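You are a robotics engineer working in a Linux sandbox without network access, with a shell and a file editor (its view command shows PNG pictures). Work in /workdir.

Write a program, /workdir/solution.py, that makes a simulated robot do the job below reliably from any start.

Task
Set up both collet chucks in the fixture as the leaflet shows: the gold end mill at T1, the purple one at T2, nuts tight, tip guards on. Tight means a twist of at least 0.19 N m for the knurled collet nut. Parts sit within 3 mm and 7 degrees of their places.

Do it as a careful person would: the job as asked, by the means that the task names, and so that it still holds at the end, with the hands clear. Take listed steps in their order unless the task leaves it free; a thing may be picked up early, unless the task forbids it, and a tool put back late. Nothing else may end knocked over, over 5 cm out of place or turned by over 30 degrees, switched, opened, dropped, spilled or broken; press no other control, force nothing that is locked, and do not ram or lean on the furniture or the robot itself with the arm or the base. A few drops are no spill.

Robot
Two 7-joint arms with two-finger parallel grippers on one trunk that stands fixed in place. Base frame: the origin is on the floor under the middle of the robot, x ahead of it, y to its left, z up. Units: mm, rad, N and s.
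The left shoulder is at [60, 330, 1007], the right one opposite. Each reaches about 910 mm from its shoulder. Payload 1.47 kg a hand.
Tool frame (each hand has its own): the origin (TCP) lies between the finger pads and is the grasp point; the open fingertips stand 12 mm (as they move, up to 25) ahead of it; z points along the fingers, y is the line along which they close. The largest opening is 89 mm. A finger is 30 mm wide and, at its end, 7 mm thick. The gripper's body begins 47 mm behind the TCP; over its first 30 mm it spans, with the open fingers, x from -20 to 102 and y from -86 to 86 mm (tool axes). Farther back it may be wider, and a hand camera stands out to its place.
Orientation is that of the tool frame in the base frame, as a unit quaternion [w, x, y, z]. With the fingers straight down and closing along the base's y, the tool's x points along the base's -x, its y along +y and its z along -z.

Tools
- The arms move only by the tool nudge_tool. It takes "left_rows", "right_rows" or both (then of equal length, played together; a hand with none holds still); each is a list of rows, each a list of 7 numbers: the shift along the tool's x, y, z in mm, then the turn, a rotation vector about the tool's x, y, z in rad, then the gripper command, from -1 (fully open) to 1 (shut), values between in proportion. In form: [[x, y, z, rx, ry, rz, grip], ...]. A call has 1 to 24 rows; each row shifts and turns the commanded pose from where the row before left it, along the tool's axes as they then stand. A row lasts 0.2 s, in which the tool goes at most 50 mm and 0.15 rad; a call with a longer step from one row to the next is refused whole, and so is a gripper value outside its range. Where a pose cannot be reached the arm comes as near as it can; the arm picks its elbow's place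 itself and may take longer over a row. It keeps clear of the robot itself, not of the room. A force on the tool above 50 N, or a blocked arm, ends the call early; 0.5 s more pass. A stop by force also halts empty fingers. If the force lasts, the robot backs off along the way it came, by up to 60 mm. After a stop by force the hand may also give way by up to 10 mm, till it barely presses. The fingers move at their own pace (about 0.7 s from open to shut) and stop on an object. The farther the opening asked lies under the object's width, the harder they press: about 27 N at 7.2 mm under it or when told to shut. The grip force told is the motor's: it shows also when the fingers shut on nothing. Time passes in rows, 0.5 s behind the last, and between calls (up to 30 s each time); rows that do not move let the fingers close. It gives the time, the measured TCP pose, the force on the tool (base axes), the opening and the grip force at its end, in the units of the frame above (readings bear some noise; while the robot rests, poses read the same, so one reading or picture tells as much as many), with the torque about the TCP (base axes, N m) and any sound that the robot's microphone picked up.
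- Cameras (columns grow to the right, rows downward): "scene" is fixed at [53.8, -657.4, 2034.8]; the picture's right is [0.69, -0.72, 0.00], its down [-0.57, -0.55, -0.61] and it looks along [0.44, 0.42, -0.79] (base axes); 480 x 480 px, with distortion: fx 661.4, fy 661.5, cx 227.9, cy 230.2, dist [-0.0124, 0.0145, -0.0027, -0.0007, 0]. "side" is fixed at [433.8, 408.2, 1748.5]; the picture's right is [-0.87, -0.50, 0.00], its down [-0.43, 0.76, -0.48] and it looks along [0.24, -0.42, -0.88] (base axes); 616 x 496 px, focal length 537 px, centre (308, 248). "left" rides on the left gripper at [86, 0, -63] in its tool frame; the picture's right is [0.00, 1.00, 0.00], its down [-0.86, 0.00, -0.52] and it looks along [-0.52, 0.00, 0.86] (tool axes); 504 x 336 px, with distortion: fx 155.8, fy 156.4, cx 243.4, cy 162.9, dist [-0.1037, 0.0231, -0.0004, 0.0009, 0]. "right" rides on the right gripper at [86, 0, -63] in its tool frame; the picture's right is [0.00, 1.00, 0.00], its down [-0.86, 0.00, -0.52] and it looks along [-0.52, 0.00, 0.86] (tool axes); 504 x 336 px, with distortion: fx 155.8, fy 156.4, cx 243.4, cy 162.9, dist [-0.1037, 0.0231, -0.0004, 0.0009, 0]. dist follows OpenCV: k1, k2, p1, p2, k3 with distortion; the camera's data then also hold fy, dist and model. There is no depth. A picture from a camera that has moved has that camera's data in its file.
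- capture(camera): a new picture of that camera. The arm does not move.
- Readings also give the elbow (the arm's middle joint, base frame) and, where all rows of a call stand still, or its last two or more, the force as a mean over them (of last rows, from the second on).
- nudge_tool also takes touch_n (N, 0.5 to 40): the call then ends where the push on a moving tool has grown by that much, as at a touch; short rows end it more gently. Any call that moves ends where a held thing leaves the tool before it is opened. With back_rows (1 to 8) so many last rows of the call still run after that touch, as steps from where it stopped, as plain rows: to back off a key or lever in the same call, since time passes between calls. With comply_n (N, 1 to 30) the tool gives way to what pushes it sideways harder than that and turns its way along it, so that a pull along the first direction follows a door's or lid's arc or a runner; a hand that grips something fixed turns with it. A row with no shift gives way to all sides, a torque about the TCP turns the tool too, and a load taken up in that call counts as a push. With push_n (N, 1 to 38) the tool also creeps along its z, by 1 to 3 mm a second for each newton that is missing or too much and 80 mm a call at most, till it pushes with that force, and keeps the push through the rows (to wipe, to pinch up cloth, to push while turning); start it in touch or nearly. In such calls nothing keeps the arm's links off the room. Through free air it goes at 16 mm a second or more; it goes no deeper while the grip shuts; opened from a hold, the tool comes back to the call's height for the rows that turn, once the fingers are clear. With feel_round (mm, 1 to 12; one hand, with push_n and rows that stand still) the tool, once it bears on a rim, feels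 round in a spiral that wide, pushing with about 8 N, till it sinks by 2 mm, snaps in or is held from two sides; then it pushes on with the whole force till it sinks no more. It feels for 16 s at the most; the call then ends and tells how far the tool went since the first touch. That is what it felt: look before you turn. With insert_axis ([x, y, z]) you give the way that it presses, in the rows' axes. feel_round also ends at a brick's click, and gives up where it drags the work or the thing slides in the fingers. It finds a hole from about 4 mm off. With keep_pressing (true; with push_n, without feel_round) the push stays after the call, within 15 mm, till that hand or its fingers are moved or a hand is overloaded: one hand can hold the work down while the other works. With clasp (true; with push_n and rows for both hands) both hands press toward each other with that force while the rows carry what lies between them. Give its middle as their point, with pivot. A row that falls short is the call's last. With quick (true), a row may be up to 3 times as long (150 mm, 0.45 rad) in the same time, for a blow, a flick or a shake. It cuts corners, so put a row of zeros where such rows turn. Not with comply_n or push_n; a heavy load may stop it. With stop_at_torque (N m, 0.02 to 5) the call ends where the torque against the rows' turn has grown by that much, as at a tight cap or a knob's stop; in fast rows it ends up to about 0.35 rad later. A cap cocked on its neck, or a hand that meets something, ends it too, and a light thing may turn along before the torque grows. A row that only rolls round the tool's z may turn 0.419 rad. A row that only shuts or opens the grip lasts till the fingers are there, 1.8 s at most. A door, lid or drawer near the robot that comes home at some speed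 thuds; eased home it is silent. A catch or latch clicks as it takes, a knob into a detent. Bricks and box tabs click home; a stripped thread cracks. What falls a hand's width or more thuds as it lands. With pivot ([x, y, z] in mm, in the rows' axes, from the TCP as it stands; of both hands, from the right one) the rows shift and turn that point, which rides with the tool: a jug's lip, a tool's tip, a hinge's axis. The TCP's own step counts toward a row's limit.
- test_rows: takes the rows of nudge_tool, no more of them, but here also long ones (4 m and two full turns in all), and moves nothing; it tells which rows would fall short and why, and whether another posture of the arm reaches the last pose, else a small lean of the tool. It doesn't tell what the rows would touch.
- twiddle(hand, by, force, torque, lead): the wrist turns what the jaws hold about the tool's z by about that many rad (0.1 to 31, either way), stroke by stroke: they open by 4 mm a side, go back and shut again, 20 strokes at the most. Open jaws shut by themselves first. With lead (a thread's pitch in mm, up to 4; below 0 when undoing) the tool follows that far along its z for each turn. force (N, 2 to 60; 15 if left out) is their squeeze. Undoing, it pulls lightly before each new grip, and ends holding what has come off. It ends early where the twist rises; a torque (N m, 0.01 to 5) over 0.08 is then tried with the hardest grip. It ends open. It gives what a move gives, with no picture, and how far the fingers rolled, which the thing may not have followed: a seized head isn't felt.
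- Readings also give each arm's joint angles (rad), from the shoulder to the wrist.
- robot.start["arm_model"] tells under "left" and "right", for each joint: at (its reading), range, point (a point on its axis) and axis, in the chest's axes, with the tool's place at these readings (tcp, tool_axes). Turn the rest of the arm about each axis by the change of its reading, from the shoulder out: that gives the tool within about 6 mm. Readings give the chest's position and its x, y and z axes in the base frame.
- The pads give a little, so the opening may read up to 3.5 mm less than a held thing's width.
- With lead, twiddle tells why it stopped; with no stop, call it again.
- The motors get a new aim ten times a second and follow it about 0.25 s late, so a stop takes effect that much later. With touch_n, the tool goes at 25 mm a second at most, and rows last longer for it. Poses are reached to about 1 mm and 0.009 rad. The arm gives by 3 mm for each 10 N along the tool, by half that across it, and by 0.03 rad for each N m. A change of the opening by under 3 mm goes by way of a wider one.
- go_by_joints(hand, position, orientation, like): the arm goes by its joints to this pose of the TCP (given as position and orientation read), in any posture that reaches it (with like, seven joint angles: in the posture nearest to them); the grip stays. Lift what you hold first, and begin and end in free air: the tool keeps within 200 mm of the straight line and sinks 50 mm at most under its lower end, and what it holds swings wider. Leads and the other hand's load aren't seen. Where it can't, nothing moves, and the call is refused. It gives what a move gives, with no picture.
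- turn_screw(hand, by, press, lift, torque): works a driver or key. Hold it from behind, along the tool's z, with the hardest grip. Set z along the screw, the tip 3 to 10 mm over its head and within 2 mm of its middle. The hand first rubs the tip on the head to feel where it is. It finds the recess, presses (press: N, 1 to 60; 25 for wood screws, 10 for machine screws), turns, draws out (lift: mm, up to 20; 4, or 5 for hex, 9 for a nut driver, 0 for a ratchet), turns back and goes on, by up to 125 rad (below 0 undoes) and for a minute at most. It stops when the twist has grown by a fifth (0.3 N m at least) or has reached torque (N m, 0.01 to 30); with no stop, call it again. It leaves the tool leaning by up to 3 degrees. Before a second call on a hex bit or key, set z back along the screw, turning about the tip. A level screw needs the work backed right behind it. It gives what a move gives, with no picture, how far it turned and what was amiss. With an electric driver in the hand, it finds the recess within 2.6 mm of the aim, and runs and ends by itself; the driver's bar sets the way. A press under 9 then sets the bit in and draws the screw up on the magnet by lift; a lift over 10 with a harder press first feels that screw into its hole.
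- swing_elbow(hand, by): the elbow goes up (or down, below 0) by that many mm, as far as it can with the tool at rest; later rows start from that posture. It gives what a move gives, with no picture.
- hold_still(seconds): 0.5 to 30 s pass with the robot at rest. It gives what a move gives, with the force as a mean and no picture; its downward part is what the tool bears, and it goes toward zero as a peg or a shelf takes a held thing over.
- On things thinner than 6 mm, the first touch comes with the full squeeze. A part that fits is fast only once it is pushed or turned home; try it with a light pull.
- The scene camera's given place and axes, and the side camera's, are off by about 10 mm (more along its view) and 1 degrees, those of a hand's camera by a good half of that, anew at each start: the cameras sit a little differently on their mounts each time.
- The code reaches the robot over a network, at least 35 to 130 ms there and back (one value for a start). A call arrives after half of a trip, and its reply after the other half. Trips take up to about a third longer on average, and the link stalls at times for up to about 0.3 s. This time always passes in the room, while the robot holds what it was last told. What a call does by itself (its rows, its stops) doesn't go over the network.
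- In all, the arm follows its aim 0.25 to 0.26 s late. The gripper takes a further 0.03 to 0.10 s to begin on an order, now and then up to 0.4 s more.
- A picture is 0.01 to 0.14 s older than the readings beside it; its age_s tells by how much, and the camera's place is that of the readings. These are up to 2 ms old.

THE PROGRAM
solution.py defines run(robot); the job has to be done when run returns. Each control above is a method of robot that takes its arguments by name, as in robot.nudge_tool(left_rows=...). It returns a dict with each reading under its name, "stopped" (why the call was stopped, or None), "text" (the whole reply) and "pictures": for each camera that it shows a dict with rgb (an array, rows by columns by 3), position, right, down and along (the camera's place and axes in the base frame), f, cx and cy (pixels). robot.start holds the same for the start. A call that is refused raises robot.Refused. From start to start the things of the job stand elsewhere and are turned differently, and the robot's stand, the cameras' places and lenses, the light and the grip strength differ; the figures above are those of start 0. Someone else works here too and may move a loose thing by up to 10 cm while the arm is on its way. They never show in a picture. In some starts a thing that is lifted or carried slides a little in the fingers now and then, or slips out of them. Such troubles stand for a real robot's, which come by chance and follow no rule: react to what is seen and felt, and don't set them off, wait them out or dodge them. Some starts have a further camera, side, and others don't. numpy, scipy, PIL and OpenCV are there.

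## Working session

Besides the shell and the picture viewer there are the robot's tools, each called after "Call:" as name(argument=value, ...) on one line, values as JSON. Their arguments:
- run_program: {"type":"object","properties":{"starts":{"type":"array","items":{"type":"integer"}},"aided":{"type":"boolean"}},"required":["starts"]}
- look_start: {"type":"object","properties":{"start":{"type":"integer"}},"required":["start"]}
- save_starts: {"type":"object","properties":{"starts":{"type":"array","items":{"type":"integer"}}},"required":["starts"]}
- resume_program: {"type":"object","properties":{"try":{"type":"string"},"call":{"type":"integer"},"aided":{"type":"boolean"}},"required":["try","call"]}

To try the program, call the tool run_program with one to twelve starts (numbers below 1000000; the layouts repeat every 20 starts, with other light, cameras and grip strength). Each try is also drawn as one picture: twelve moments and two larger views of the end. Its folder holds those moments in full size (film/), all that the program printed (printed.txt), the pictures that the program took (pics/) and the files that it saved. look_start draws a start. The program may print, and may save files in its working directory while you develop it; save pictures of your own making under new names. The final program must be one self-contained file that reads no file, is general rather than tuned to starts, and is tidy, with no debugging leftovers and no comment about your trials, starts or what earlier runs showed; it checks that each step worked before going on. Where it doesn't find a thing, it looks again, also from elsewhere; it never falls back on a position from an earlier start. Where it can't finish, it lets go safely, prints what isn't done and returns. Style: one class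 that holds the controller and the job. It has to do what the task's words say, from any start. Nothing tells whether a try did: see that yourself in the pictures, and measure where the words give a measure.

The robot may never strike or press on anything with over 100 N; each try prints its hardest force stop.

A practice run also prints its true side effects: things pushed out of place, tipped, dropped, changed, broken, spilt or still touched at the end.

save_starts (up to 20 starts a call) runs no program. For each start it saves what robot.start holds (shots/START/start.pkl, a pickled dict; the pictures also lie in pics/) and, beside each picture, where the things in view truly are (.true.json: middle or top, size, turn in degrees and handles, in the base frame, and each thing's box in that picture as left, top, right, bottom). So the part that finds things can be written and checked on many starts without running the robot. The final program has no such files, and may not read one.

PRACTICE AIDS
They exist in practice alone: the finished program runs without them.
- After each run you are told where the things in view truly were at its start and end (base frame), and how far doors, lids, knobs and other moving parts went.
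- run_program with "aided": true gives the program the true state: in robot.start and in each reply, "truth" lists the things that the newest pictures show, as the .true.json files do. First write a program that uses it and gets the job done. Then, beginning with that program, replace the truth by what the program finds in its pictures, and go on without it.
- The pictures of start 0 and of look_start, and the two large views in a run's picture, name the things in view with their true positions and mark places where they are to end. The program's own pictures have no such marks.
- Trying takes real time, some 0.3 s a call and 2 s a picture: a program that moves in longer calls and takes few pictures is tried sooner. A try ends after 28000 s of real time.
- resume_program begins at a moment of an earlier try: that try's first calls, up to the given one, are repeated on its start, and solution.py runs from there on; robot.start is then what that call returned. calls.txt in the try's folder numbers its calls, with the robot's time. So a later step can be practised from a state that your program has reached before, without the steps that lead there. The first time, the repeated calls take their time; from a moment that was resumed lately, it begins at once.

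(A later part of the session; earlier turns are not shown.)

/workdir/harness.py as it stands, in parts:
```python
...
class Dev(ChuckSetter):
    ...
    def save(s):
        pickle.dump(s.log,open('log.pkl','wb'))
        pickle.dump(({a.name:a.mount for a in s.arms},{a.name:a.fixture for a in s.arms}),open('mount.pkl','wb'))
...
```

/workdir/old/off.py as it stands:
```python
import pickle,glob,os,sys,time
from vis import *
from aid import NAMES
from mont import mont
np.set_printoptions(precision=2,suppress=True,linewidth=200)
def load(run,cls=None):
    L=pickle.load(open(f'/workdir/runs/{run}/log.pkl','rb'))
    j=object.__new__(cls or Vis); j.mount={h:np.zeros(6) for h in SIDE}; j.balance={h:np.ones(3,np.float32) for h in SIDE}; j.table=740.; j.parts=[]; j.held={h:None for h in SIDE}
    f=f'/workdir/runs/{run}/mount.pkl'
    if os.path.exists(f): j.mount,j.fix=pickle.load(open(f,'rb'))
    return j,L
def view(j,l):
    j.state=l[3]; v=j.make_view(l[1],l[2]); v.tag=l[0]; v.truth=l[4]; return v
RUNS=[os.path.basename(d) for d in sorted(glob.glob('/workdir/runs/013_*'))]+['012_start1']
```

View /workdir/runs/041_start61/film.png

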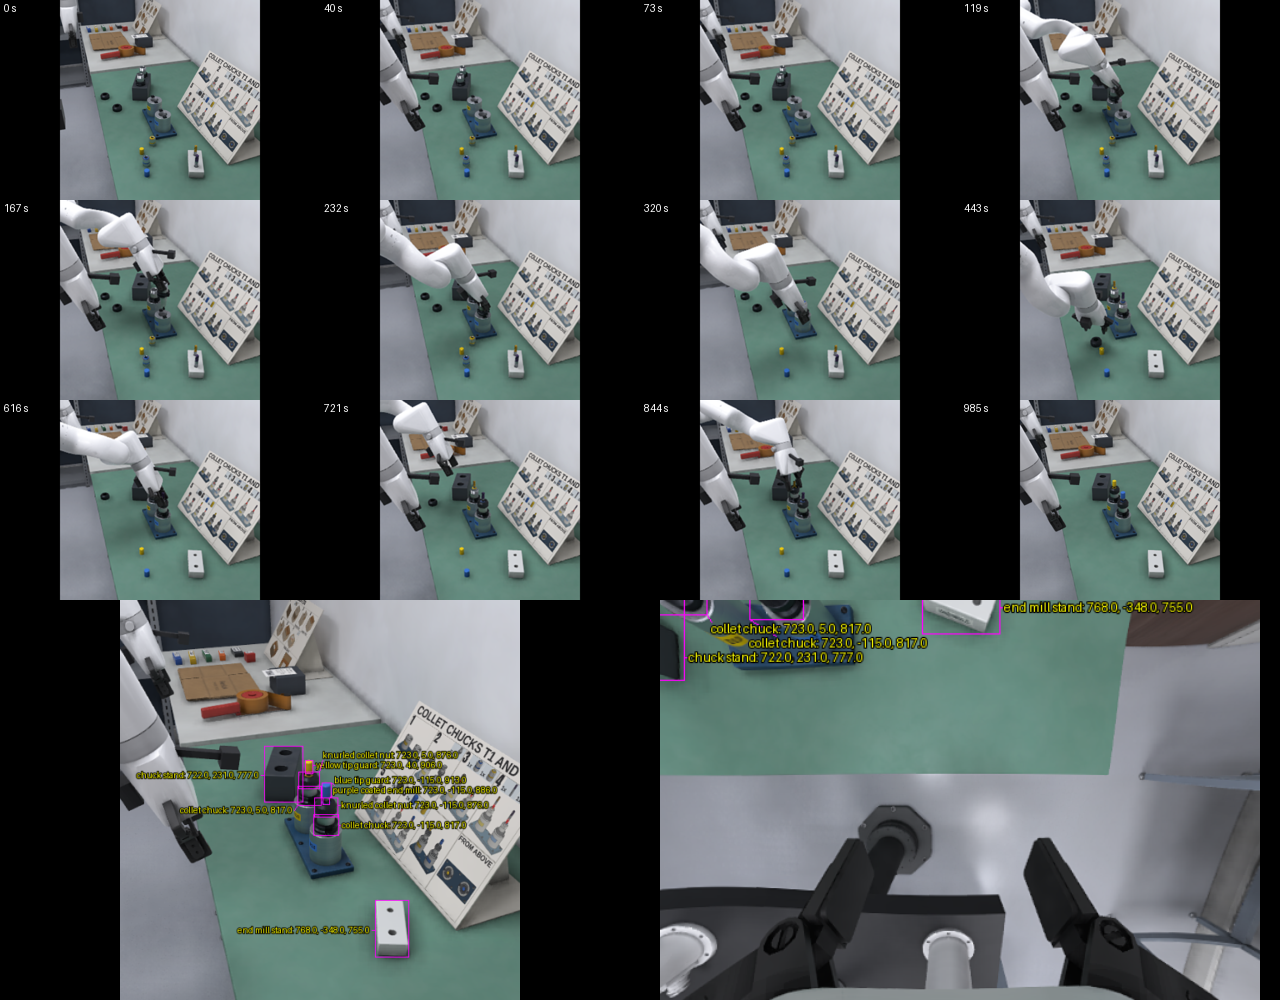

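```bash
cd /workdir; ls runs/041_start64; head -c 1500 runs/041_start64/calls.txt; echo; tail -n 60 runs/041_start64/calls.txt | cut -c1-260; echo
```

```text
calls.txt
film
film.png
pics
printed.txt
solution.py
1 3.5 s go_by_joints
2 7.0 s go_by_joints
3 8.0 s nudge_tool
4 8.1 s capture
5 9.0 s go_by_joints
6 10.0 s nudge_tool
7 10.1 s capture
8 10.9 s go_by_joints
9 15.6 s nudge_tool
10 15.7 s capture
11 17.7 s nudge_tool
12 17.8 s capture
13 19.4 s nudge_tool
14 19.6 s capture
15 21.3 s nudge_tool
16 21.4 s capture
17 23.4 s nudge_tool
18 23.5 s capture
19 25.7 s nudge_tool
20 27.7 s nudge_tool
21 29.1 s nudge_tool
22 34.1 s nudge_tool
23 35.4 s nudge_tool
24 36.8 s nudge_tool
25 40.3 s nudge_tool
26 42.1 s go_by_joints
27 45.7 s nudge_tool
28 45.8 s capture
29 47.8 s nudge_tool
30 48.8 s nudge_tool
31 48.9 s capture
32 50.5 s nudge_tool
33 50.6 s capture
34 52.3 s nudge_tool
35 52.4 s capture
36 54.5 s nudge_tool
37 54.6 s capture
38 56.8 s nudge_tool
39 58.6 s nudge_tool
40 60.0 s nudge_tool
41 64.4 s nudge_tool
42 65.6 s nudge_tool
43 67.2 s nudge_tool
44 70.1 s nudge_tool
45 70.3 s capture
46 72.2 s nudge_tool
47 72.2 s capture
48 74.1 s nudge_tool
49 75.8 s go_by_joints
50 78.0 s nudge_tool
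51 78.1 s capture
52 80.1 s nudge_tool
53 80.2 s capture
54 87.5 s nudge_tool
55 88.3 s go_by_joints
56 88.4 s test_rows
57 90.8 s nudge_tool
58 90.9 s capture
59 92.2 s nudge_tool
60 93.2 s nudge_tool
61 93.3 s capture
62 96.1 s nudge_tool
63 96.2 s capture
64 97.4 s nudge_tool
65 99.7 s nudge_tool
66 101.7 s nudge_tool
67 102.9 s nudge_tool
68 108.3 s nudge_tool
69 112.0 s nudge_tool
70 113.0 s nudge_tool
71 114.2 s nudge_tool
72 115.4 s nudge_tool
73 117.2 s nudge_tool
74 117.3 s captur
471 838.8 s nudge_tool
472 840.6 s nudge_tool
473 840.7 s capture
474 842.7 s nudge_tool
475 842.8 s capture
476 846.3 s nudge_tool
477 847.6 s go_by_joints
478 849.8 s nudge_tool
479 849.9 s capture
480 851.8 s nudge_tool
481 851.9 s capture
482 852.1 s test_rows
483 853.7 s nudge_tool
484 853.8 s capture
485 855.1 s nudge_tool
486 856.3 s nudge_tool
487 856.4 s capture
488 858.6 s nudge_tool
489 858.7 s capture
490 859.9 s nudge_tool
491 862.3 s nudge_tool
492 865.3 s nudge_tool
493 866.5 s nudge_tool
494 870.9 s nudge_tool
495 872.5 s nudge_tool
496 873.6 s nudge_tool
497 875.6 s nudge_tool
498 876.8 s nudge_tool
499 878.6 s nudge_tool
500 878.7 s capture
501 880.8 s nudge_tool
502 880.9 s capture
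503 884.3 s nudge_tool
504 885.3 s nudge_tool
505 885.4 s capture
506 887.4 s nudge_tool
507 887.5 s capture
508 887.8 s test_rows
509 889.6 s nudge_tool
510 889.7 s capture
511 890.9 s nudge_tool
512 892.1 s nudge_tool
513 892.2 s capture
514 894.5 s nudge_tool
515 894.6 s capture
516 895.6 s nudge_tool
517 897.4 s nudge_tool
518 900.6 s nudge_tool
519 901.8 s nudge_tool
520 906.2 s nudge_tool
521 907.0 s nudge_tool
522 908.0 s nudge_tool
523 909.2 s nudge_tool
524 910.5 s nudge_tool
525 912.1 s nudge_tool
526 912.2 s capture
527 914.2 s nudge_tool
528 914.3 s capture
529 917.0 s nudge_tool
530 918.0 s go_by_joints
```

```bash
cd /workdir; ls v | head -50; ls start0/pics; grep -n "twist" harness.py | head; sed -n 1,60p harness.py; python - <<'E'
from PIL import Image
im=Image.open('start0/pics/000_side.png'); print(im.size)
E
```

```text
a.png
a1.png
all.txt
b.png
c.png
leaflet_check.png
scenes0.png
scenes1.png
x.pkl
000_left.json
000_left.png
000_right.json
000_right.png
000_scene.json
000_scene.png
000_side.json
000_side.png
82:        if r or (s.gap()<40 and (abs(dz)>1.5 or getattr(s,'loud',0))): s.say('  turn%d %.0f dz %.1f'%(deg,wrap(heading(s.pose()[:3,1])-a0),dz),str(s.state['stopped'])[22:70],'tq %.2f'%ChuckSetter.twist(s,station),'F',s.reading('wrist_force'),'call',s.ncall)
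84:    def twist(s,station):
85:        t=super().twist(station); s.out.write(' tw%.2f'%t+('\n' if t>NUT_TWIST else '')); return t
204:        s.say('   ',tag,'%.0f dz %.1f'%(wrap(heading(s.pose()[:3,1])-a0),s.pose()[2,3]-z0),str(s.state['stopped'])[22:70],'tq %.2f'%ChuckSetter.twist(s,station),'F',s.reading('wrist_force'))
import pickle, traceback, time, sys
from off import *
np.set_printoptions(precision=1,suppress=True,linewidth=200)
def short(k): return ''.join(w[0] for w in k.name.split())
class Dev(ChuckSetter):
    def __init__(s,r):
        super().__init__(r); s.log=[]; s.T=[]; s.depth=[]; s.out=open('dev.txt','w',buffering=1); s.ncall=0
        real=r
        class Proxy:
            def __getattr__(p,n):
                f=getattr(real,n)
                if n in('start','Refused'): return f
                def call(**k):
                    o=f(**k); s.ncall+=1
                    if n=='capture': s.last=o
                    if n=='nudge_tool':
                        heard=[l for l in o['text'].split('\n') if 'heard' in l]
                        if heard: s.say('   ',heard)
                        if 'feel_round' in k: s.say('    FEEL',str(o['stopped'])[:100],[l[:200] for l in o['text'].split('\n') if 'first touch' in l or 'felt' in l])
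                    return o
                return call
        s.robot=Proxy()
    def say(s,*a): print(*a,file=s.out)
    def report(s,t): s.say('  SETBACK',str(t)[:200],'t',s.state['t'],'call',s.ncall,s.reading('joint angles'),s.gap())
    def look(s):
        v=super().look(); s.T=s.last.get('truth') or []
        fr=sys._getframe(1); names=[]
        while fr and len(names)<3:
            if fr.f_code.co_filename.endswith('sol.py'): names.append(fr.f_code.co_name)
            fr=fr.f_back
        s.log.append((' '.join(names[::-1])+' '+getattr(s,'cur',''),s.arm.name,s.last['pictures'][s.arm.name],{k:v for k,v in s.state.items() if k not in('pictures','truth')},s.T))
        return v
    def err(s,kind,pose):
        m=apply(pose,UP*kind.height/2); c=[t for t in s.T if NAMES.get(t['name']) is kind]
        if not c: return 'no truth'
        t=min(c,key=lambda t:np.linalg.norm(t['centre']-m)); return 'err %s tilt %s yaw %.0f'%(m-t['centre'],t['tilt'],t['yaw'])+(' hd %.0f'%heading(pose[:3,2]) if lies(pose) else '')
    def convincing(s,x,*a):
        s.lastq=(x.quality,x.area,x.pose); return ChuckSetter.convincing(x,*a)
    def fit_rims(s,views,level_known=False):
        q=super().fit_rims(views,level_known); s.say('rims',s.arm.name,'%.2f'%q,s.arm.fixture[:3,3],'%.1f'%heading(s.arm.fixture[:3,0]),s.arm.mount[:3],s.arm.mount[3:]*1000); return q
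    def take_stock(s,views):
        super().take_stock(views)
        try: s.say('stock #%d/%d'%(len(s.log),len(views)),stock_errors(s,s.log[-len(views):]))
        except Exception: s.say('stock',[(p.kind.name,posture(p),s.middle(p)) for p in s.loose])
    def persist(s,step,*a):
        s.cur=short(a[0]) if len(a)>1 else ''
        s.say('STEP',step.__name__,s.cur,a[-1],'t',s.state['t'],'call',s.ncall); return super().persist(step,*a)
    def examine(s,part):
        try: super().examine(part)
        finally: s.say('  examine #%d'%len(s.log),posture(part),'q%.2f'%s.lastq[0],s.err(part.kind,part.pose))
    def refine(s,part):
        try: return super().refine(part)
        finally: s.say('  refine #%d'%(len(s.log)-1),'q%.2f a%d'%s.lastq[:2],s.err(part.kind,s.lastq[2]))
    def fit_shape(s,*a,**k):
        f=super().fit_shape(*a,**k); s.fits=getattr(s,'fits',[])[-3:]+[f]; return f
    def hole_contrast(s,*a):
        c=super().hole_contrast(*a); s.hc=getattr(s,'hc',[])[-1:]+[round(float(c.max()),2)]; return c
    def inspect(s,kind,station):
        o=None
        try: o=super().inspect(kind,station); return o
(616, 496)
```

```bash
cd /workdir; ls runs/041_start61/pics | head -20; ls runs/041_start61/film; python - <<'E'
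from PIL import Image
import glob
fs=sorted(glob.glob('runs/041_start61/film/*'))
im=Image.open(fs[0]).convert('RGB'); print(im.size)
w,h=im.size
c=im.crop((int(w*0.55),int(h*0.22),w,int(h*0.85))).resize((int(w*0.45*4),int(h*0.63*4)),Image.LANCZOS)
c.save('v/leaflet_check.png')
E
```

```text
000_left.json
000_left.png
000_right.json
000_right.png
000_scene.json
000_scene.png
000_side.json
000_side.png
005_left.json
005_left.png
008_right.json
008_right.png
012_right.json
012_right.png
014_right.json
014_right.png
016_right.json
016_right.png
019_right.json
019_right.png
00_0s.png
01_40s.png
02_73s.png
03_119s.png
04_167s.png
05_232s.png
06_320s.png
07_443s.png
08_616s.png
09_721s.png
10_844s.png
11_985s.png
(640, 400)
```

View /workdir/v/leaflet_check.png

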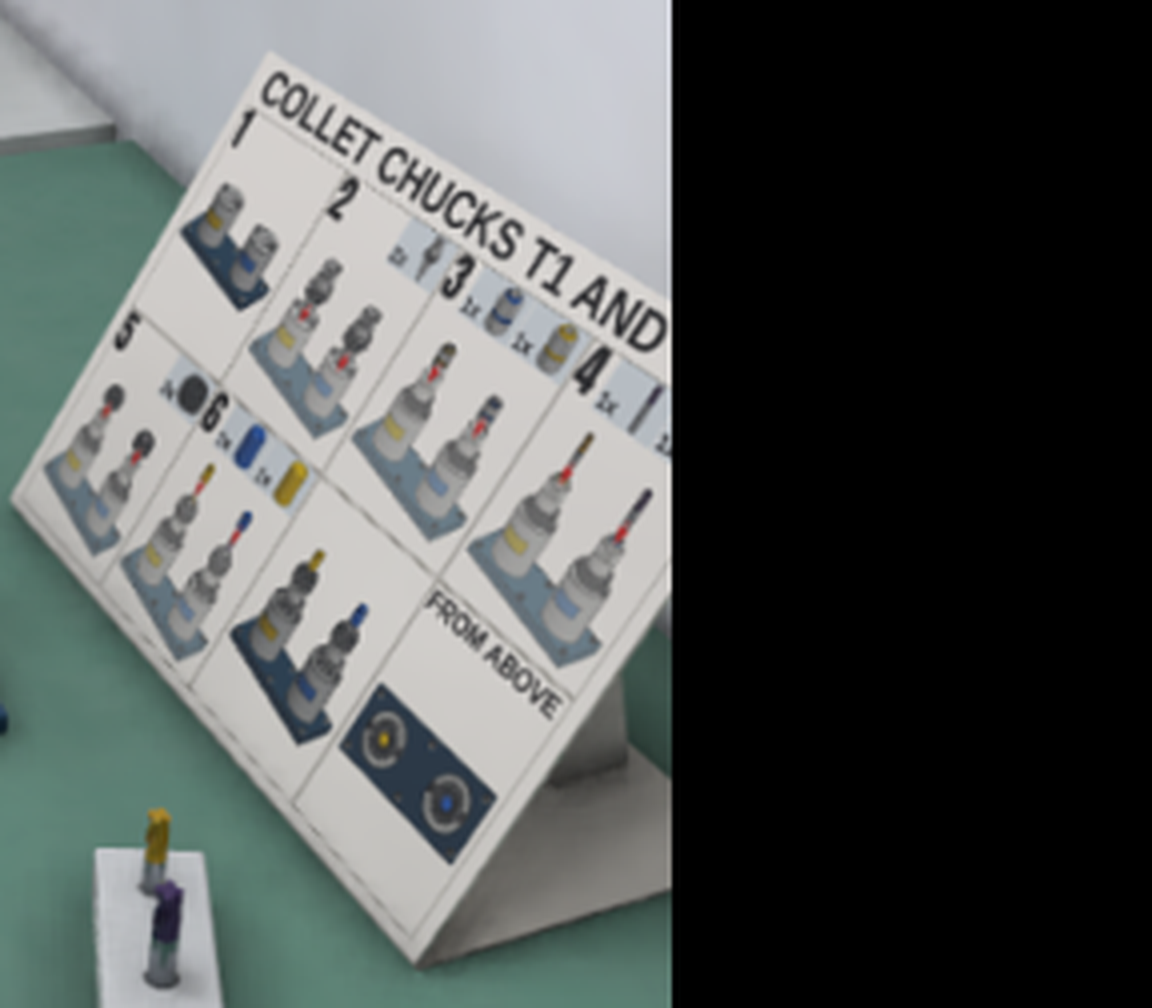

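View /workdir/start0/pics/000_side.png

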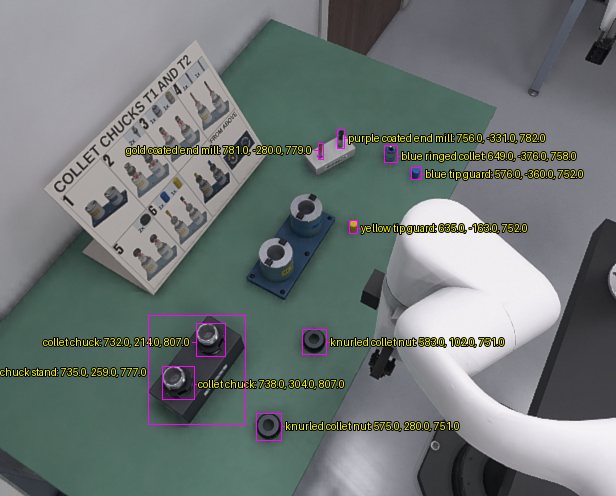

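```bash
cd /workdir; cp dev_solution.py solution.py; cat solution.py
```

```text
import sys; sys.path.insert(0,'/workdir')
import harness
def run(robot): harness.run(robot,harness.Dev)
```

Call:
run_program(starts=[65,66,67,68,69,70,71,72,73,74,75,76], aided=true)

```text
start 65: the program ran to its end; ended at 886 s after 523 calls; force stops 0; side effects: none; picture: runs/042_start65/film.png
truly, at the start (base frame, mm): collet chuck middle [685.0, 248.0, 807.0], turned -4.0 degrees; yellow ringed collet middle [633.0, -184.0, 758.0], turned 64.0 degrees; gold coated end mill middle [753.0, -279.0, 779.0], turned 69.0 degrees; yellow tip guard middle [579.0, -305.0, 752.0], turned 71.0 degrees; collet chuck middle [722.0, 165.0, 807.0], turned 38.0 degrees; blue ringed collet middle [722.0, -407.0, 758.0], turned 83.0 degrees; purple coated end mill middle [733.0, -331.0, 782.0], turned 109.0 degrees; blue tip guard middle [526.0, -326.0, 752.0], turned 73.0 degrees; knurled collet nut middle [542.0, 47.0, 751.0], turned 94.0 degrees; knurled collet nut middle [542.0, 285.0, 751.0], turned 121.0 degrees; chuck stand middle [704.0, 207.0, 777.0], turned -66.0 degrees
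truly, at the end (base frame, mm): collet chuck middle [723.0, -115.0, 817.0], turned -92.0 degrees; yellow ringed collet middle [723.0, 6.0, 868.0], turned 70.0 degrees; gold coated end mill middle [722.0, 6.0, 883.0], turned 108.0 degrees; yellow tip guard middle [722.0, 6.0, 906.0], turned 96.0 degrees; collet chuck middle [723.0, 6.0, 817.0], turned -92.0 degrees; blue ringed collet middle [724.0, -115.0, 868.0], turned 59.0 degrees; purple coated end mill middle [723.0, -115.0, 886.0], turned 119.0 degrees; blue tip guard middle [722.0, -115.0, 913.0], turned -70.0 degrees; knurled collet nut middle [723.0, -115.0, 876.0], turned 71.0 degrees; knurled collet nut middle [723.0, 6.0, 876.0], turned 104.0 degrees; chuck stand middle [704.0, 207.0, 777.0], turned -66.0 degrees; end mill stand middle [743.0, -306.0, 755.0], turned -111.0 degrees

start 66: the program ran to its end; ended at 1159 s after 714 calls; force stops 0; side effects: none; picture: runs/042_start66/film.png
truly, at the start (base frame, mm): collet chuck middle [680.0, 240.0, 807.0], turned -18.0 degrees; yellow ringed collet middle [592.0, -176.0, 758.0], turned 104.0 degrees; gold coated end mill middle [721.0, -279.0, 779.0], turned 126.0 degrees; yellow tip guard middle [620.0, -313.0, 752.0], turned 128.0 degrees; collet chuck middle [695.0, 151.0, 807.0], turned 24.0 degrees; blue ringed collet middle [701.0, -409.0, 758.0], turned 85.0 degrees; purple coated end mill middle [754.0, -324.0, 782.0], turned 166.0 degrees; blue tip guard middle [585.0, -410.0, 752.0], turned 81.0 degrees; knurled collet nut middle [551.0, 39.0, 751.0], turned 94.0 degrees; knurled collet nut middle [571.0, 308.0, 751.0], turned 99.0 degrees; chuck stand middle [687.0, 195.0, 777.0], turned -80.0 degrees
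truly, at the end (base frame, mm): collet chuck middle [723.0, 5.0, 817.0], turned -92.0 degrees; yellow ringed collet middle [723.0, 4.0, 868.0], turned 108.0 degrees; gold coated end mill middle [723.0, 4.0, 883.0], turned 156.0 degrees; yellow tip guard middle [724.0, 5.0, 906.0], turned 147.0 degrees; collet chuck middle [634.0, 115.0, 762.0], turned 2.0 degrees; blue ringed collet middle [701.0, -409.0, 758.0], turned 85.0 degrees; purple coated end mill middle [754.0, -324.0, 782.0], turned 166.0 degrees; blue tip guard middle [585.0, -410.0, 752.0], turned 81.0 degrees; knurled collet nut middle [723.0, 5.0, 876.0], turned 104.0 degrees; knurled collet nut middle [571.0, 308.0, 751.0], turned 99.0 degrees; chuck stand middle [687.0, 195.0, 777.0], turned -80.0 degrees; end mill stand middle [738.0, -301.0, 755.0], turned -54.0 degrees
Not done: T2 chuck, T2 chuck keyed, T2 blue collet, T2 purple end mill, T2 nut, T2 nut tight, T2 blue tip guard

start 67: the program ran to its end; ended at 828 s after 482 calls; force stops 0; side effects: none; picture: runs/042_start67/film.png
truly, at the start (base frame, mm): collet chuck middle [687.0, 274.0, 807.0], turned -10.0 degrees; yellow ringed collet middle [607.0, -205.0, 758.0], turned 55.0 degrees; gold coated end mill middle [768.0, -345.0, 779.0], turned 67.0 degrees; yellow tip guard middle [606.0, -312.0, 752.0], turned 95.0 degrees; collet chuck middle [715.0, 188.0, 807.0], turned 32.0 degrees; blue ringed collet middle [657.0, -338.0, 758.0], turned 98.0 degrees; purple coated end mill middle [746.0, -396.0, 782.0], turned 107.0 degrees; blue tip guard middle [568.0, -376.0, 752.0], turned 112.0 degrees; knurled collet nut middle [540.0, 41.0, 751.0], turned 103.0 degrees; knurled collet nut middle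 [580.0, 278.0, 751.0], turned 108.0 degrees
truly, at the end (base frame, mm): collet chuck middle [723.0, -115.0, 817.0], turned -92.0 degrees; yellow ringed collet middle [723.0, 5.0, 868.0], turned 74.0 degrees; gold coated end mill middle [723.0, 6.0, 883.0], turned 113.0 degrees; yellow tip guard middle [723.0, 6.0, 906.0], turned 114.0 degrees; collet chuck middle [723.0, 6.0, 817.0], turned -92.0 degrees; blue ringed collet middle [724.0, -115.0, 868.0], turned 118.0 degrees; purple coated end mill middle [724.0, -115.0, 886.0], turned 126.0 degrees; blue tip guard middle [724.0, -115.0, 913.0], turned 134.0 degrees; knurled collet nut middle [723.0, -115.0, 876.0], turned 80.0 degrees; knurled collet nut middle [723.0, 6.0, 876.0], turned 89.0 degrees; chuck stand middle [701.0, 231.0, 777.0], turned -72.0 degrees; end mill stand middle [756.0, -371.0, 755.0], turned -113.0 degrees

start 68: the program ran to its end; ended at 1040 s after 588 calls; force stops 0; side effects: none; picture: runs/042_start68/film.png
truly, at the start (base frame, mm): collet chuck middle [698.0, 234.0, 807.0], turned -11.0 degrees; yellow ringed collet middle [584.0, -164.0, 758.0], turned 88.0 degrees; gold coated end mill middle [770.0, -310.0, 779.0], turned 72.0 degrees; yellow tip guard middle [622.0, -254.0, 752.0], turned 108.0 degrees; collet chuck middle [724.0, 147.0, 807.0], turned 31.0 degrees; blue ringed collet middle [682.0, -386.0, 758.0], turned 116.0 degrees; purple coated end mill middle [753.0, -363.0, 782.0], turned 112.0 degrees; blue tip guard middle [520.0, -327.0, 752.0], turned 123.0 degrees; knurled collet nut middle [544.0, 166.0, 751.0], turned 124.0 degrees; knurled collet nut middle [545.0, 269.0, 751.0], turned 68.0 degrees
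truly, at the end (base frame, mm): collet chuck middle [723.0, -114.0, 817.0], turned 88.0 degrees; yellow ringed collet middle [723.0, 6.0, 868.0], turned 102.0 degrees; gold coated end mill middle [723.0, 6.0, 883.0], turned 103.0 degrees; yellow tip guard middle [723.0, 6.0, 906.0], turned 129.0 degrees; collet chuck middle [723.0, 6.0, 817.0], turned -92.0 degrees; blue ringed collet middle [723.0, -114.0, 868.0], turned 139.0 degrees; purple coated end mill middle [724.0, -114.0, 886.0], turned 130.0 degrees; blue tip guard middle [724.0, -114.0, 913.0], turned 141.0 degrees; knurled collet nut middle [723.0, -114.0, 876.0], turned 97.0 degrees; knurled collet nut middle [723.0, 6.0, 876.0], turned 45.0 degrees; chuck stand middle [711.0, 190.0, 777.0], turned -73.0 degrees; end mill stand middle [761.0, -336.0, 755.0], turned -108.0 degrees

start 69: the program ran to its end; ended at 864 s after 496 calls; force stops 0; side effects: none; picture: runs/042_start69/film.png
truly, at the start (base frame, mm): collet chuck middle [699.0, 231.0, 807.0], turned -47.0 degrees; yellow ringed collet middle [579.0, -213.0, 758.0], turned 109.0 degrees; gold coated end mill middle [749.0, -298.0, 779.0], turned 120.0 degrees; yellow tip guard middle [653.0, -288.0, 752.0], turned 72.0 degrees; collet chuck middle [671.0, 146.0, 807.0], turned -5.0 degrees; blue ringed collet middle [707.0, -412.0, 758.0], turned 94.0 degrees; purple coated end mill middle [777.0, -347.0, 782.0], turned 160.0 degrees; blue tip guard middle [621.0, -236.0, 752.0], turned 95.0 degrees; knurled collet nut middle [573.0, 176.0, 751.0], turned 91.0 degrees; knurled collet nut middle [536.0, 276.0, 751.0], turned 95.0 degrees; chuck stand middle [685.0, 189.0, 777.0], turned -109.0 degrees
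truly, at the end (base frame, mm): collet chuck middle [723.0, -115.0, 817.0], turned -92.0 degrees; yellow ringed collet middle [723.0, 6.0, 868.0], turned 141.0 degrees; gold coated end mill middle [724.0, 6.0, 883.0], turned 123.0 degrees; yellow tip guard middle [724.0, 6.0, 906.0], turned 115.0 degrees; collet chuck middle [723.0, 6.0, 817.0], turned -92.0 degrees; blue ringed collet middle [723.0, -116.0, 868.0], turned 123.0 degrees; purple coated end mill middle [723.0, -116.0, 886.0], turned 178.0 degrees; blue tip guard middle [722.0, -117.0, 913.0], turned 100.0 degrees; knurled collet nut middle [723.0, 6.0, 876.0], turned 80.0 degrees; knurled collet nut middle [723.0, -115.0, 876.0], turned 76.0 degrees; chuck stand middle [685.0, 189.0, 777.0], turned -109.0 degrees; end mill stand middle [763.0, -323.0, 755.0], turned -60.0 degrees

start 70: the program ran to its end; ended at 1097 s after 635 calls; force stops 0; side effects: none; picture: runs/042_start70/film.png
truly, at the start (base frame, mm): collet chuck middle [674.0, 300.0, 807.0], turned 0.0 degrees; yellow ringed collet middle [640.0, -202.0, 758.0], turned 75.0 degrees; gold coated end mill middle [734.0, -326.0, 779.0], turned 112.0 degrees; yellow tip guard middle [538.0, -319.0, 752.0], turned 98.0 degrees; collet chuck middle [716.0, 220.0, 807.0], turned 42.0 degrees; blue ringed collet middle [639.0, -405.0, 758.0], turned 61.0 degrees; purple coated end mill middle [755.0, -378.0, 782.0], turned 152.0 degrees; blue tip guard middle [517.0, -251.0, 752.0], turned 100.0 degrees; knurled collet nut middle [577.0, 98.0, 751.0], turned 122.0 degrees; knurled collet nut middle [577.0, 203.0, 751.0], turned 67.0 degrees; chuck stand middle [695.0, 260.0, 777.0], turned -62.0 degrees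; end mill stand middle [744.0, -352.0, 755.0], turned -68.0 degrees
truly, at the end (base frame, mm): collet chuck middle [723.0, -115.0, 817.0], turned -92.0 degrees; yellow ringed collet middle [722.0, 4.0, 868.0], turned 88.0 degrees; gold coated end mill middle [722.0, 4.0, 883.0], turned 116.0 degrees; yellow tip guard middle [722.0, 4.0, 906.0], turned 145.0 degrees; collet chuck middle [723.0, 5.0, 817.0], turned -92.0 degrees; blue ringed collet middle [722.0, -115.0, 868.0], turned -152.0 degrees; purple coated end mill middle [722.0, -114.0, 886.0], turned 172.0 degrees; blue tip guard middle [723.0, -115.0, 913.0], turned 109.0 degrees; knurled collet nut middle [723.0, -115.0, 876.0], turned 96.0 degrees; knurled collet nut middle [723.0, 5.0, 876.0], turned 64.0 degrees; chuck stand middle [694.0, 260.0, 777.0], turned -62.0 degrees; end mill stand middle [744.0, -352.0, 755.0], turned -68.0 degrees

start 71: the program ran to its end; ended at 1308 s after 798 calls; force stops 0; side effects: none; picture: runs/042_start71/film.png
truly, at the start (base frame, mm): collet chuck middle [704.0, 235.0, 807.0], turned -16.0 degrees; yellow ringed collet middle [687.0, -223.0, 758.0], turned 93.0 degrees; gold coated end mill middle [700.0, -344.0, 779.0], turned 92.0 degrees; yellow tip guard middle [579.0, -339.0, 752.0], turned 124.0 degrees; collet chuck middle [722.0, 147.0, 807.0], turned 26.0 degrees; blue ringed collet middle [607.0, -245.0, 758.0], turned 123.0 degrees; purple coated end mill middle [702.0, -400.0, 782.0], turned 132.0 degrees; blue tip guard middle [534.0, -398.0, 752.0], turned 96.0 degrees; knurled collet nut middle [539.0, 74.0, 751.0], turned 70.0 degrees; knurled collet nut middle [591.0, 309.0, 751.0], turned 62.0 degrees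; chuck stand middle [713.0, 191.0, 777.0], turned -78.0 degrees
truly, at the end (base frame, mm): collet chuck middle [723.0, -116.0, 817.0], turned -92.0 degrees; yellow ringed collet middle [723.0, 4.0, 868.0], turned 105.0 degrees; gold coated end mill middle [723.0, 5.0, 883.0], turned 83.0 degrees; yellow tip guard middle [723.0, 5.0, 906.0], turned 153.0 degrees; collet chuck middle [723.0, 4.0, 817.0], turned -92.0 degrees; blue ringed collet middle [723.0, -116.0, 868.0], turned 122.0 degrees; purple coated end mill middle [723.0, -117.0, 886.0], turned 152.0 degrees; blue tip guard middle [723.0, -117.0, 913.0], turned 123.0 degrees; knurled collet nut middle [723.0, -116.0, 876.0], turned -58.0 degrees; knurled collet nut middle [723.0, 4.0, 876.0], turned 36.0 degrees; end mill stand middle [701.0, -372.0, 755.0], turned -89.0 degrees; chuck stand middle [713.0, 191.0, 777.0], turned -78.0 degrees

start 72: the program ran to its end; ended at 834 s after 479 calls; force stops 1, the hardest at 50 N; side effects: none; picture: runs/042_start72/film.png
truly, at the start (base frame, mm): collet chuck middle [683.0, 281.0, 807.0], turned -5.0 degrees; yellow ringed collet middle [545.0, -166.0, 758.0], turned 75.0 degrees; gold coated end mill middle [750.0, -254.0, 779.0], turned 122.0 degrees; yellow tip guard middle [590.0, -239.0, 752.0], turned 90.0 degrees; collet chuck middle [718.0, 199.0, 807.0], turned 37.0 degrees; blue ringed collet middle [645.0, -247.0, 758.0], turned 65.0 degrees; purple coated end mill middle [780.0, -302.0, 782.0], turned 162.0 degrees; blue tip guard middle [580.0, -374.0, 752.0], turned 98.0 degrees; knurled collet nut middle [581.0, 192.0, 751.0], turned 92.0 degrees; knurled collet nut middle [533.0, 124.0, 751.0],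 turned 105.0 degrees; chuck stand middle [701.0, 240.0, 777.0], turned -67.0 degrees
truly, at the end (base frame, mm): collet chuck middle [723.0, -115.0, 817.0], turned -92.0 degrees; yellow ringed collet middle [723.0, 5.0, 868.0], turned 76.0 degrees; gold coated end mill middle [723.0, 6.0, 883.0], turned 119.0 degrees; yellow tip guard middle [723.0, 6.0, 906.0], turned 100.0 degrees; collet chuck middle [723.0, 5.0, 817.0], turned -92.0 degrees; blue ringed collet middle [723.0, -115.0, 868.0], turned 70.0 degrees; purple coated end mill middle [723.0, -115.0, 886.0], turned 173.0 degrees; blue tip guard middle [723.0, -115.0, 913.0], turned 125.0 degrees; knurled collet nut middle [723.0, 5.0, 876.0], turned 79.0 degrees; knurled collet nut middle [723.0, -115.0, 876.0], turned 83.0 degrees; chuck stand middle [701.0, 240.0, 777.0], turned -67.0 degrees; end mill stand middle [764.0, -278.0, 755.0], turned -58.0 degrees

start 73: the program ran to its end; ended at 785 s after 465 calls; force stops 0; side effects: none; picture: runs/042_start73/film.png
truly, at the start (base frame, mm): collet chuck middle [689.0, 226.0, 807.0], turned -44.0 degrees; yellow ringed collet middle [661.0, -195.0, 758.0], turned 126.0 degrees; gold coated end mill middle [742.0, -283.0, 779.0], turned 65.0 degrees; yellow tip guard middle [601.0, -341.0, 752.0], turned 56.0 degrees; collet chuck middle [663.0, 140.0, 807.0], turned -2.0 degrees; blue ringed collet middle [719.0, -220.0, 758.0], turned 92.0 degrees; purple coated end mill middle [718.0, -334.0, 782.0], turned 105.0 degrees; blue tip guard middle [640.0, -336.0, 752.0], turned 63.0 degrees; knurled collet nut middle [546.0, 152.0, 751.0], turned 91.0 degrees; knurled collet nut middle [552.0, 285.0, 751.0],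 turned 110.0 degrees
truly, at the end (base frame, mm): collet chuck middle [723.0, -115.0, 817.0], turned -92.0 degrees; yellow ringed collet middle [723.0, 5.0, 868.0], turned 132.0 degrees; gold coated end mill middle [724.0, 5.0, 883.0], turned 106.0 degrees; yellow tip guard middle [724.0, 5.0, 906.0], turned 73.0 degrees; collet chuck middle [723.0, 5.0, 817.0], turned -92.0 degrees; blue ringed collet middle [723.0, -114.0, 868.0], turned 21.0 degrees; purple coated end mill middle [723.0, -114.0, 886.0], turned 119.0 degrees; blue tip guard middle [723.0, -114.0, 913.0], turned 83.0 degrees; knurled collet nut middle [723.0, 5.0, 876.0], turned 89.0 degrees; knurled collet nut middle [723.0, -115.0, 876.0], turned 83.0 degrees; chuck stand middle [676.0, 183.0, 777.0], turned -106.0 degrees; end mill stand middle [730.0, -307.0, 755.0], turned -116.0 degrees

start 74: the program ran to its end; ended at 850 s after 502 calls; force stops 0; side effects: none; picture: runs/042_start74/film.png
truly, at the start (base frame, mm): collet chuck middle [705.0, 298.0, 807.0], turned 3.0 degrees; yellow ringed collet middle [574.0, -166.0, 758.0], turned 92.0 degrees; gold coated end mill middle [750.0, -363.0, 779.0], turned 62.0 degrees; yellow tip guard middle [621.0, -207.0, 752.0], turned 62.0 degrees; collet chuck middle [751.0, 221.0, 807.0], turned 45.0 degrees; blue ringed collet middle [668.0, -257.0, 758.0], turned 54.0 degrees; purple coated end mill middle [723.0, -413.0, 782.0], turned 102.0 degrees; blue tip guard middle [618.0, -295.0, 752.0], turned 70.0 degrees; knurled collet nut middle [608.0, 53.0, 751.0], turned 89.0 degrees; knurled collet nut middle [564.0, 183.0, 751.0], turned 86.0 degrees
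truly, at the end (base frame, mm): collet chuck middle [723.0, -114.0, 817.0], turned -92.0 degrees; yellow ringed collet middle [723.0, 6.0, 868.0], turned 105.0 degrees; gold coated end mill middle [723.0, 6.0, 883.0], turned 109.0 degrees; yellow tip guard middle [723.0, 5.0, 906.0], turned 76.0 degrees; collet chuck middle [723.0, 6.0, 817.0], turned -92.0 degrees; blue ringed collet middle [723.0, -114.0, 868.0], turned 58.0 degrees; purple coated end mill middle [722.0, -113.0, 886.0], turned 124.0 degrees; blue tip guard middle [722.0, -114.0, 913.0], turned 86.0 degrees; knurled collet nut middle [723.0, -114.0, 876.0], turned 41.0 degrees; knurled collet nut middle [723.0, 6.0, 876.0], turned 74.0 degrees; chuck stand middle [728.0, 260.0, 777.0], turned -59.0 degrees; end mill stand middle [736.0, -387.0, 755.0], turned -117.0 degrees

start 75: the program ran to its end; ended at 962 s after 585 calls; force stops 0; side effects: none; picture: runs/042_start75/film.png
truly, at the start (base frame, mm): collet chuck middle [702.0, 326.0, 807.0], turned -28.0 degrees; yellow ringed collet middle [566.0, -199.0, 758.0], turned 102.0 degrees; gold coated end mill middle [766.0, -236.0, 779.0], turned 104.0 degrees; yellow tip guard middle [635.0, -214.0, 752.0], turned 63.0 degrees; collet chuck middle [702.0, 236.0, 807.0], turned 14.0 degrees; blue ringed collet middle [733.0, -366.0, 758.0], turned 75.0 degrees; purple coated end mill middle [780.0, -291.0, 782.0], turned 144.0 degrees; blue tip guard middle [641.0, -283.0, 752.0], turned 119.0 degrees; knurled collet nut middle [564.0, 110.0, 751.0], turned 104.0 degrees; knurled collet nut middle [703.0, 128.0, 751.0], turned 112.0 degrees; chuck stand middle [702.0, 281.0, 777.0], turned -90.0 degrees
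truly, at the end (base frame, mm): collet chuck middle [723.0, -115.0, 817.0], turned -92.0 degrees; yellow ringed collet middle [723.0, 5.0, 868.0], turned -18.0 degrees; gold coated end mill middle [723.0, 5.0, 883.0], turned 120.0 degrees; yellow tip guard middle [723.0, 5.0, 906.0], turned 81.0 degrees; collet chuck middle [723.0, 6.0, 817.0], turned -92.0 degrees; blue ringed collet middle [724.0, -115.0, 868.0], turned 89.0 degrees; purple coated end mill middle [724.0, -115.0, 886.0], turned 158.0 degrees; blue tip guard middle [723.0, -115.0, 913.0], turned 130.0 degrees; knurled collet nut middle [723.0, 6.0, 876.0], turned 104.0 degrees; knurled collet nut middle [723.0, -115.0, 876.0], turned 115.0 degrees; chuck stand middle [702.0, 281.0, 777.0], turned -90.0 degrees; end mill stand middle [773.0, -264.0, 755.0], turned -75.0 degrees

start 76: the program ran to its end; ended at 1230 s after 763 calls; force stops 0; side effects: none; picture: runs/042_start76/film.png
truly, at the start (base frame, mm): collet chuck middle [687.0, 313.0, 807.0], turned 4.0 degrees; yellow ringed collet middle [551.0, -171.0, 758.0], turned 80.0 degrees; gold coated end mill middle [767.0, -305.0, 779.0], turned 103.0 degrees; yellow tip guard middle [592.0, -234.0, 752.0], turned 85.0 degrees; collet chuck middle [735.0, 237.0, 807.0], turned 46.0 degrees; blue ringed collet middle [701.0, -392.0, 758.0], turned 62.0 degrees; purple coated end mill middle [780.0, -359.0, 782.0], turned 143.0 degrees; blue tip guard middle [658.0, -231.0, 752.0], turned 53.0 degrees; knurled collet nut middle [600.0, 69.0, 751.0], turned 76.0 degrees; knurled collet nut middle [696.0, 133.0, 751.0], turned 98.0 degrees; red tape gun middle [717.0, 774.0, 769.0], turned 10.0 degrees
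truly, at the end (base frame, mm): collet chuck middle [723.0, -115.0, 817.0], turned -92.0 degrees; yellow ringed collet middle [724.0, 5.0, 868.0], turned 90.0 degrees; gold coated end mill middle [793.0, -317.0, 775.0], turned 47.0 degrees; yellow tip guard middle [592.0, -234.0, 752.0], turned 85.0 degrees; collet chuck middle [723.0, 5.0, 817.0], turned -89.0 degrees; blue ringed collet middle [723.0, -115.0, 868.0], turned 88.0 degrees; purple coated end mill middle [724.0, -115.0, 886.0], turned -177.0 degrees; blue tip guard middle [723.0, -115.0, 913.0], turned 59.0 degrees; knurled collet nut middle [723.0, -115.0, 876.0], turned 67.0 degrees; knurled collet nut middle [696.0, 133.0, 751.0], turned 98.0 degrees; chuck stand middle [711.0, 276.0, 777.0], turned -58.0 degrees; end mill stand middle [774.0, -332.0, 755.0], turned -77.0 degrees
truly, parts that move: brown carton right wall turns from 90 (shut) to 0 (open) degrees: 2 at the start, 2 to 2 on the way, 2 at the end
Not done: T1 gold end mill, T1 nut, T1 nut tight, T1 yellow tip guard
```

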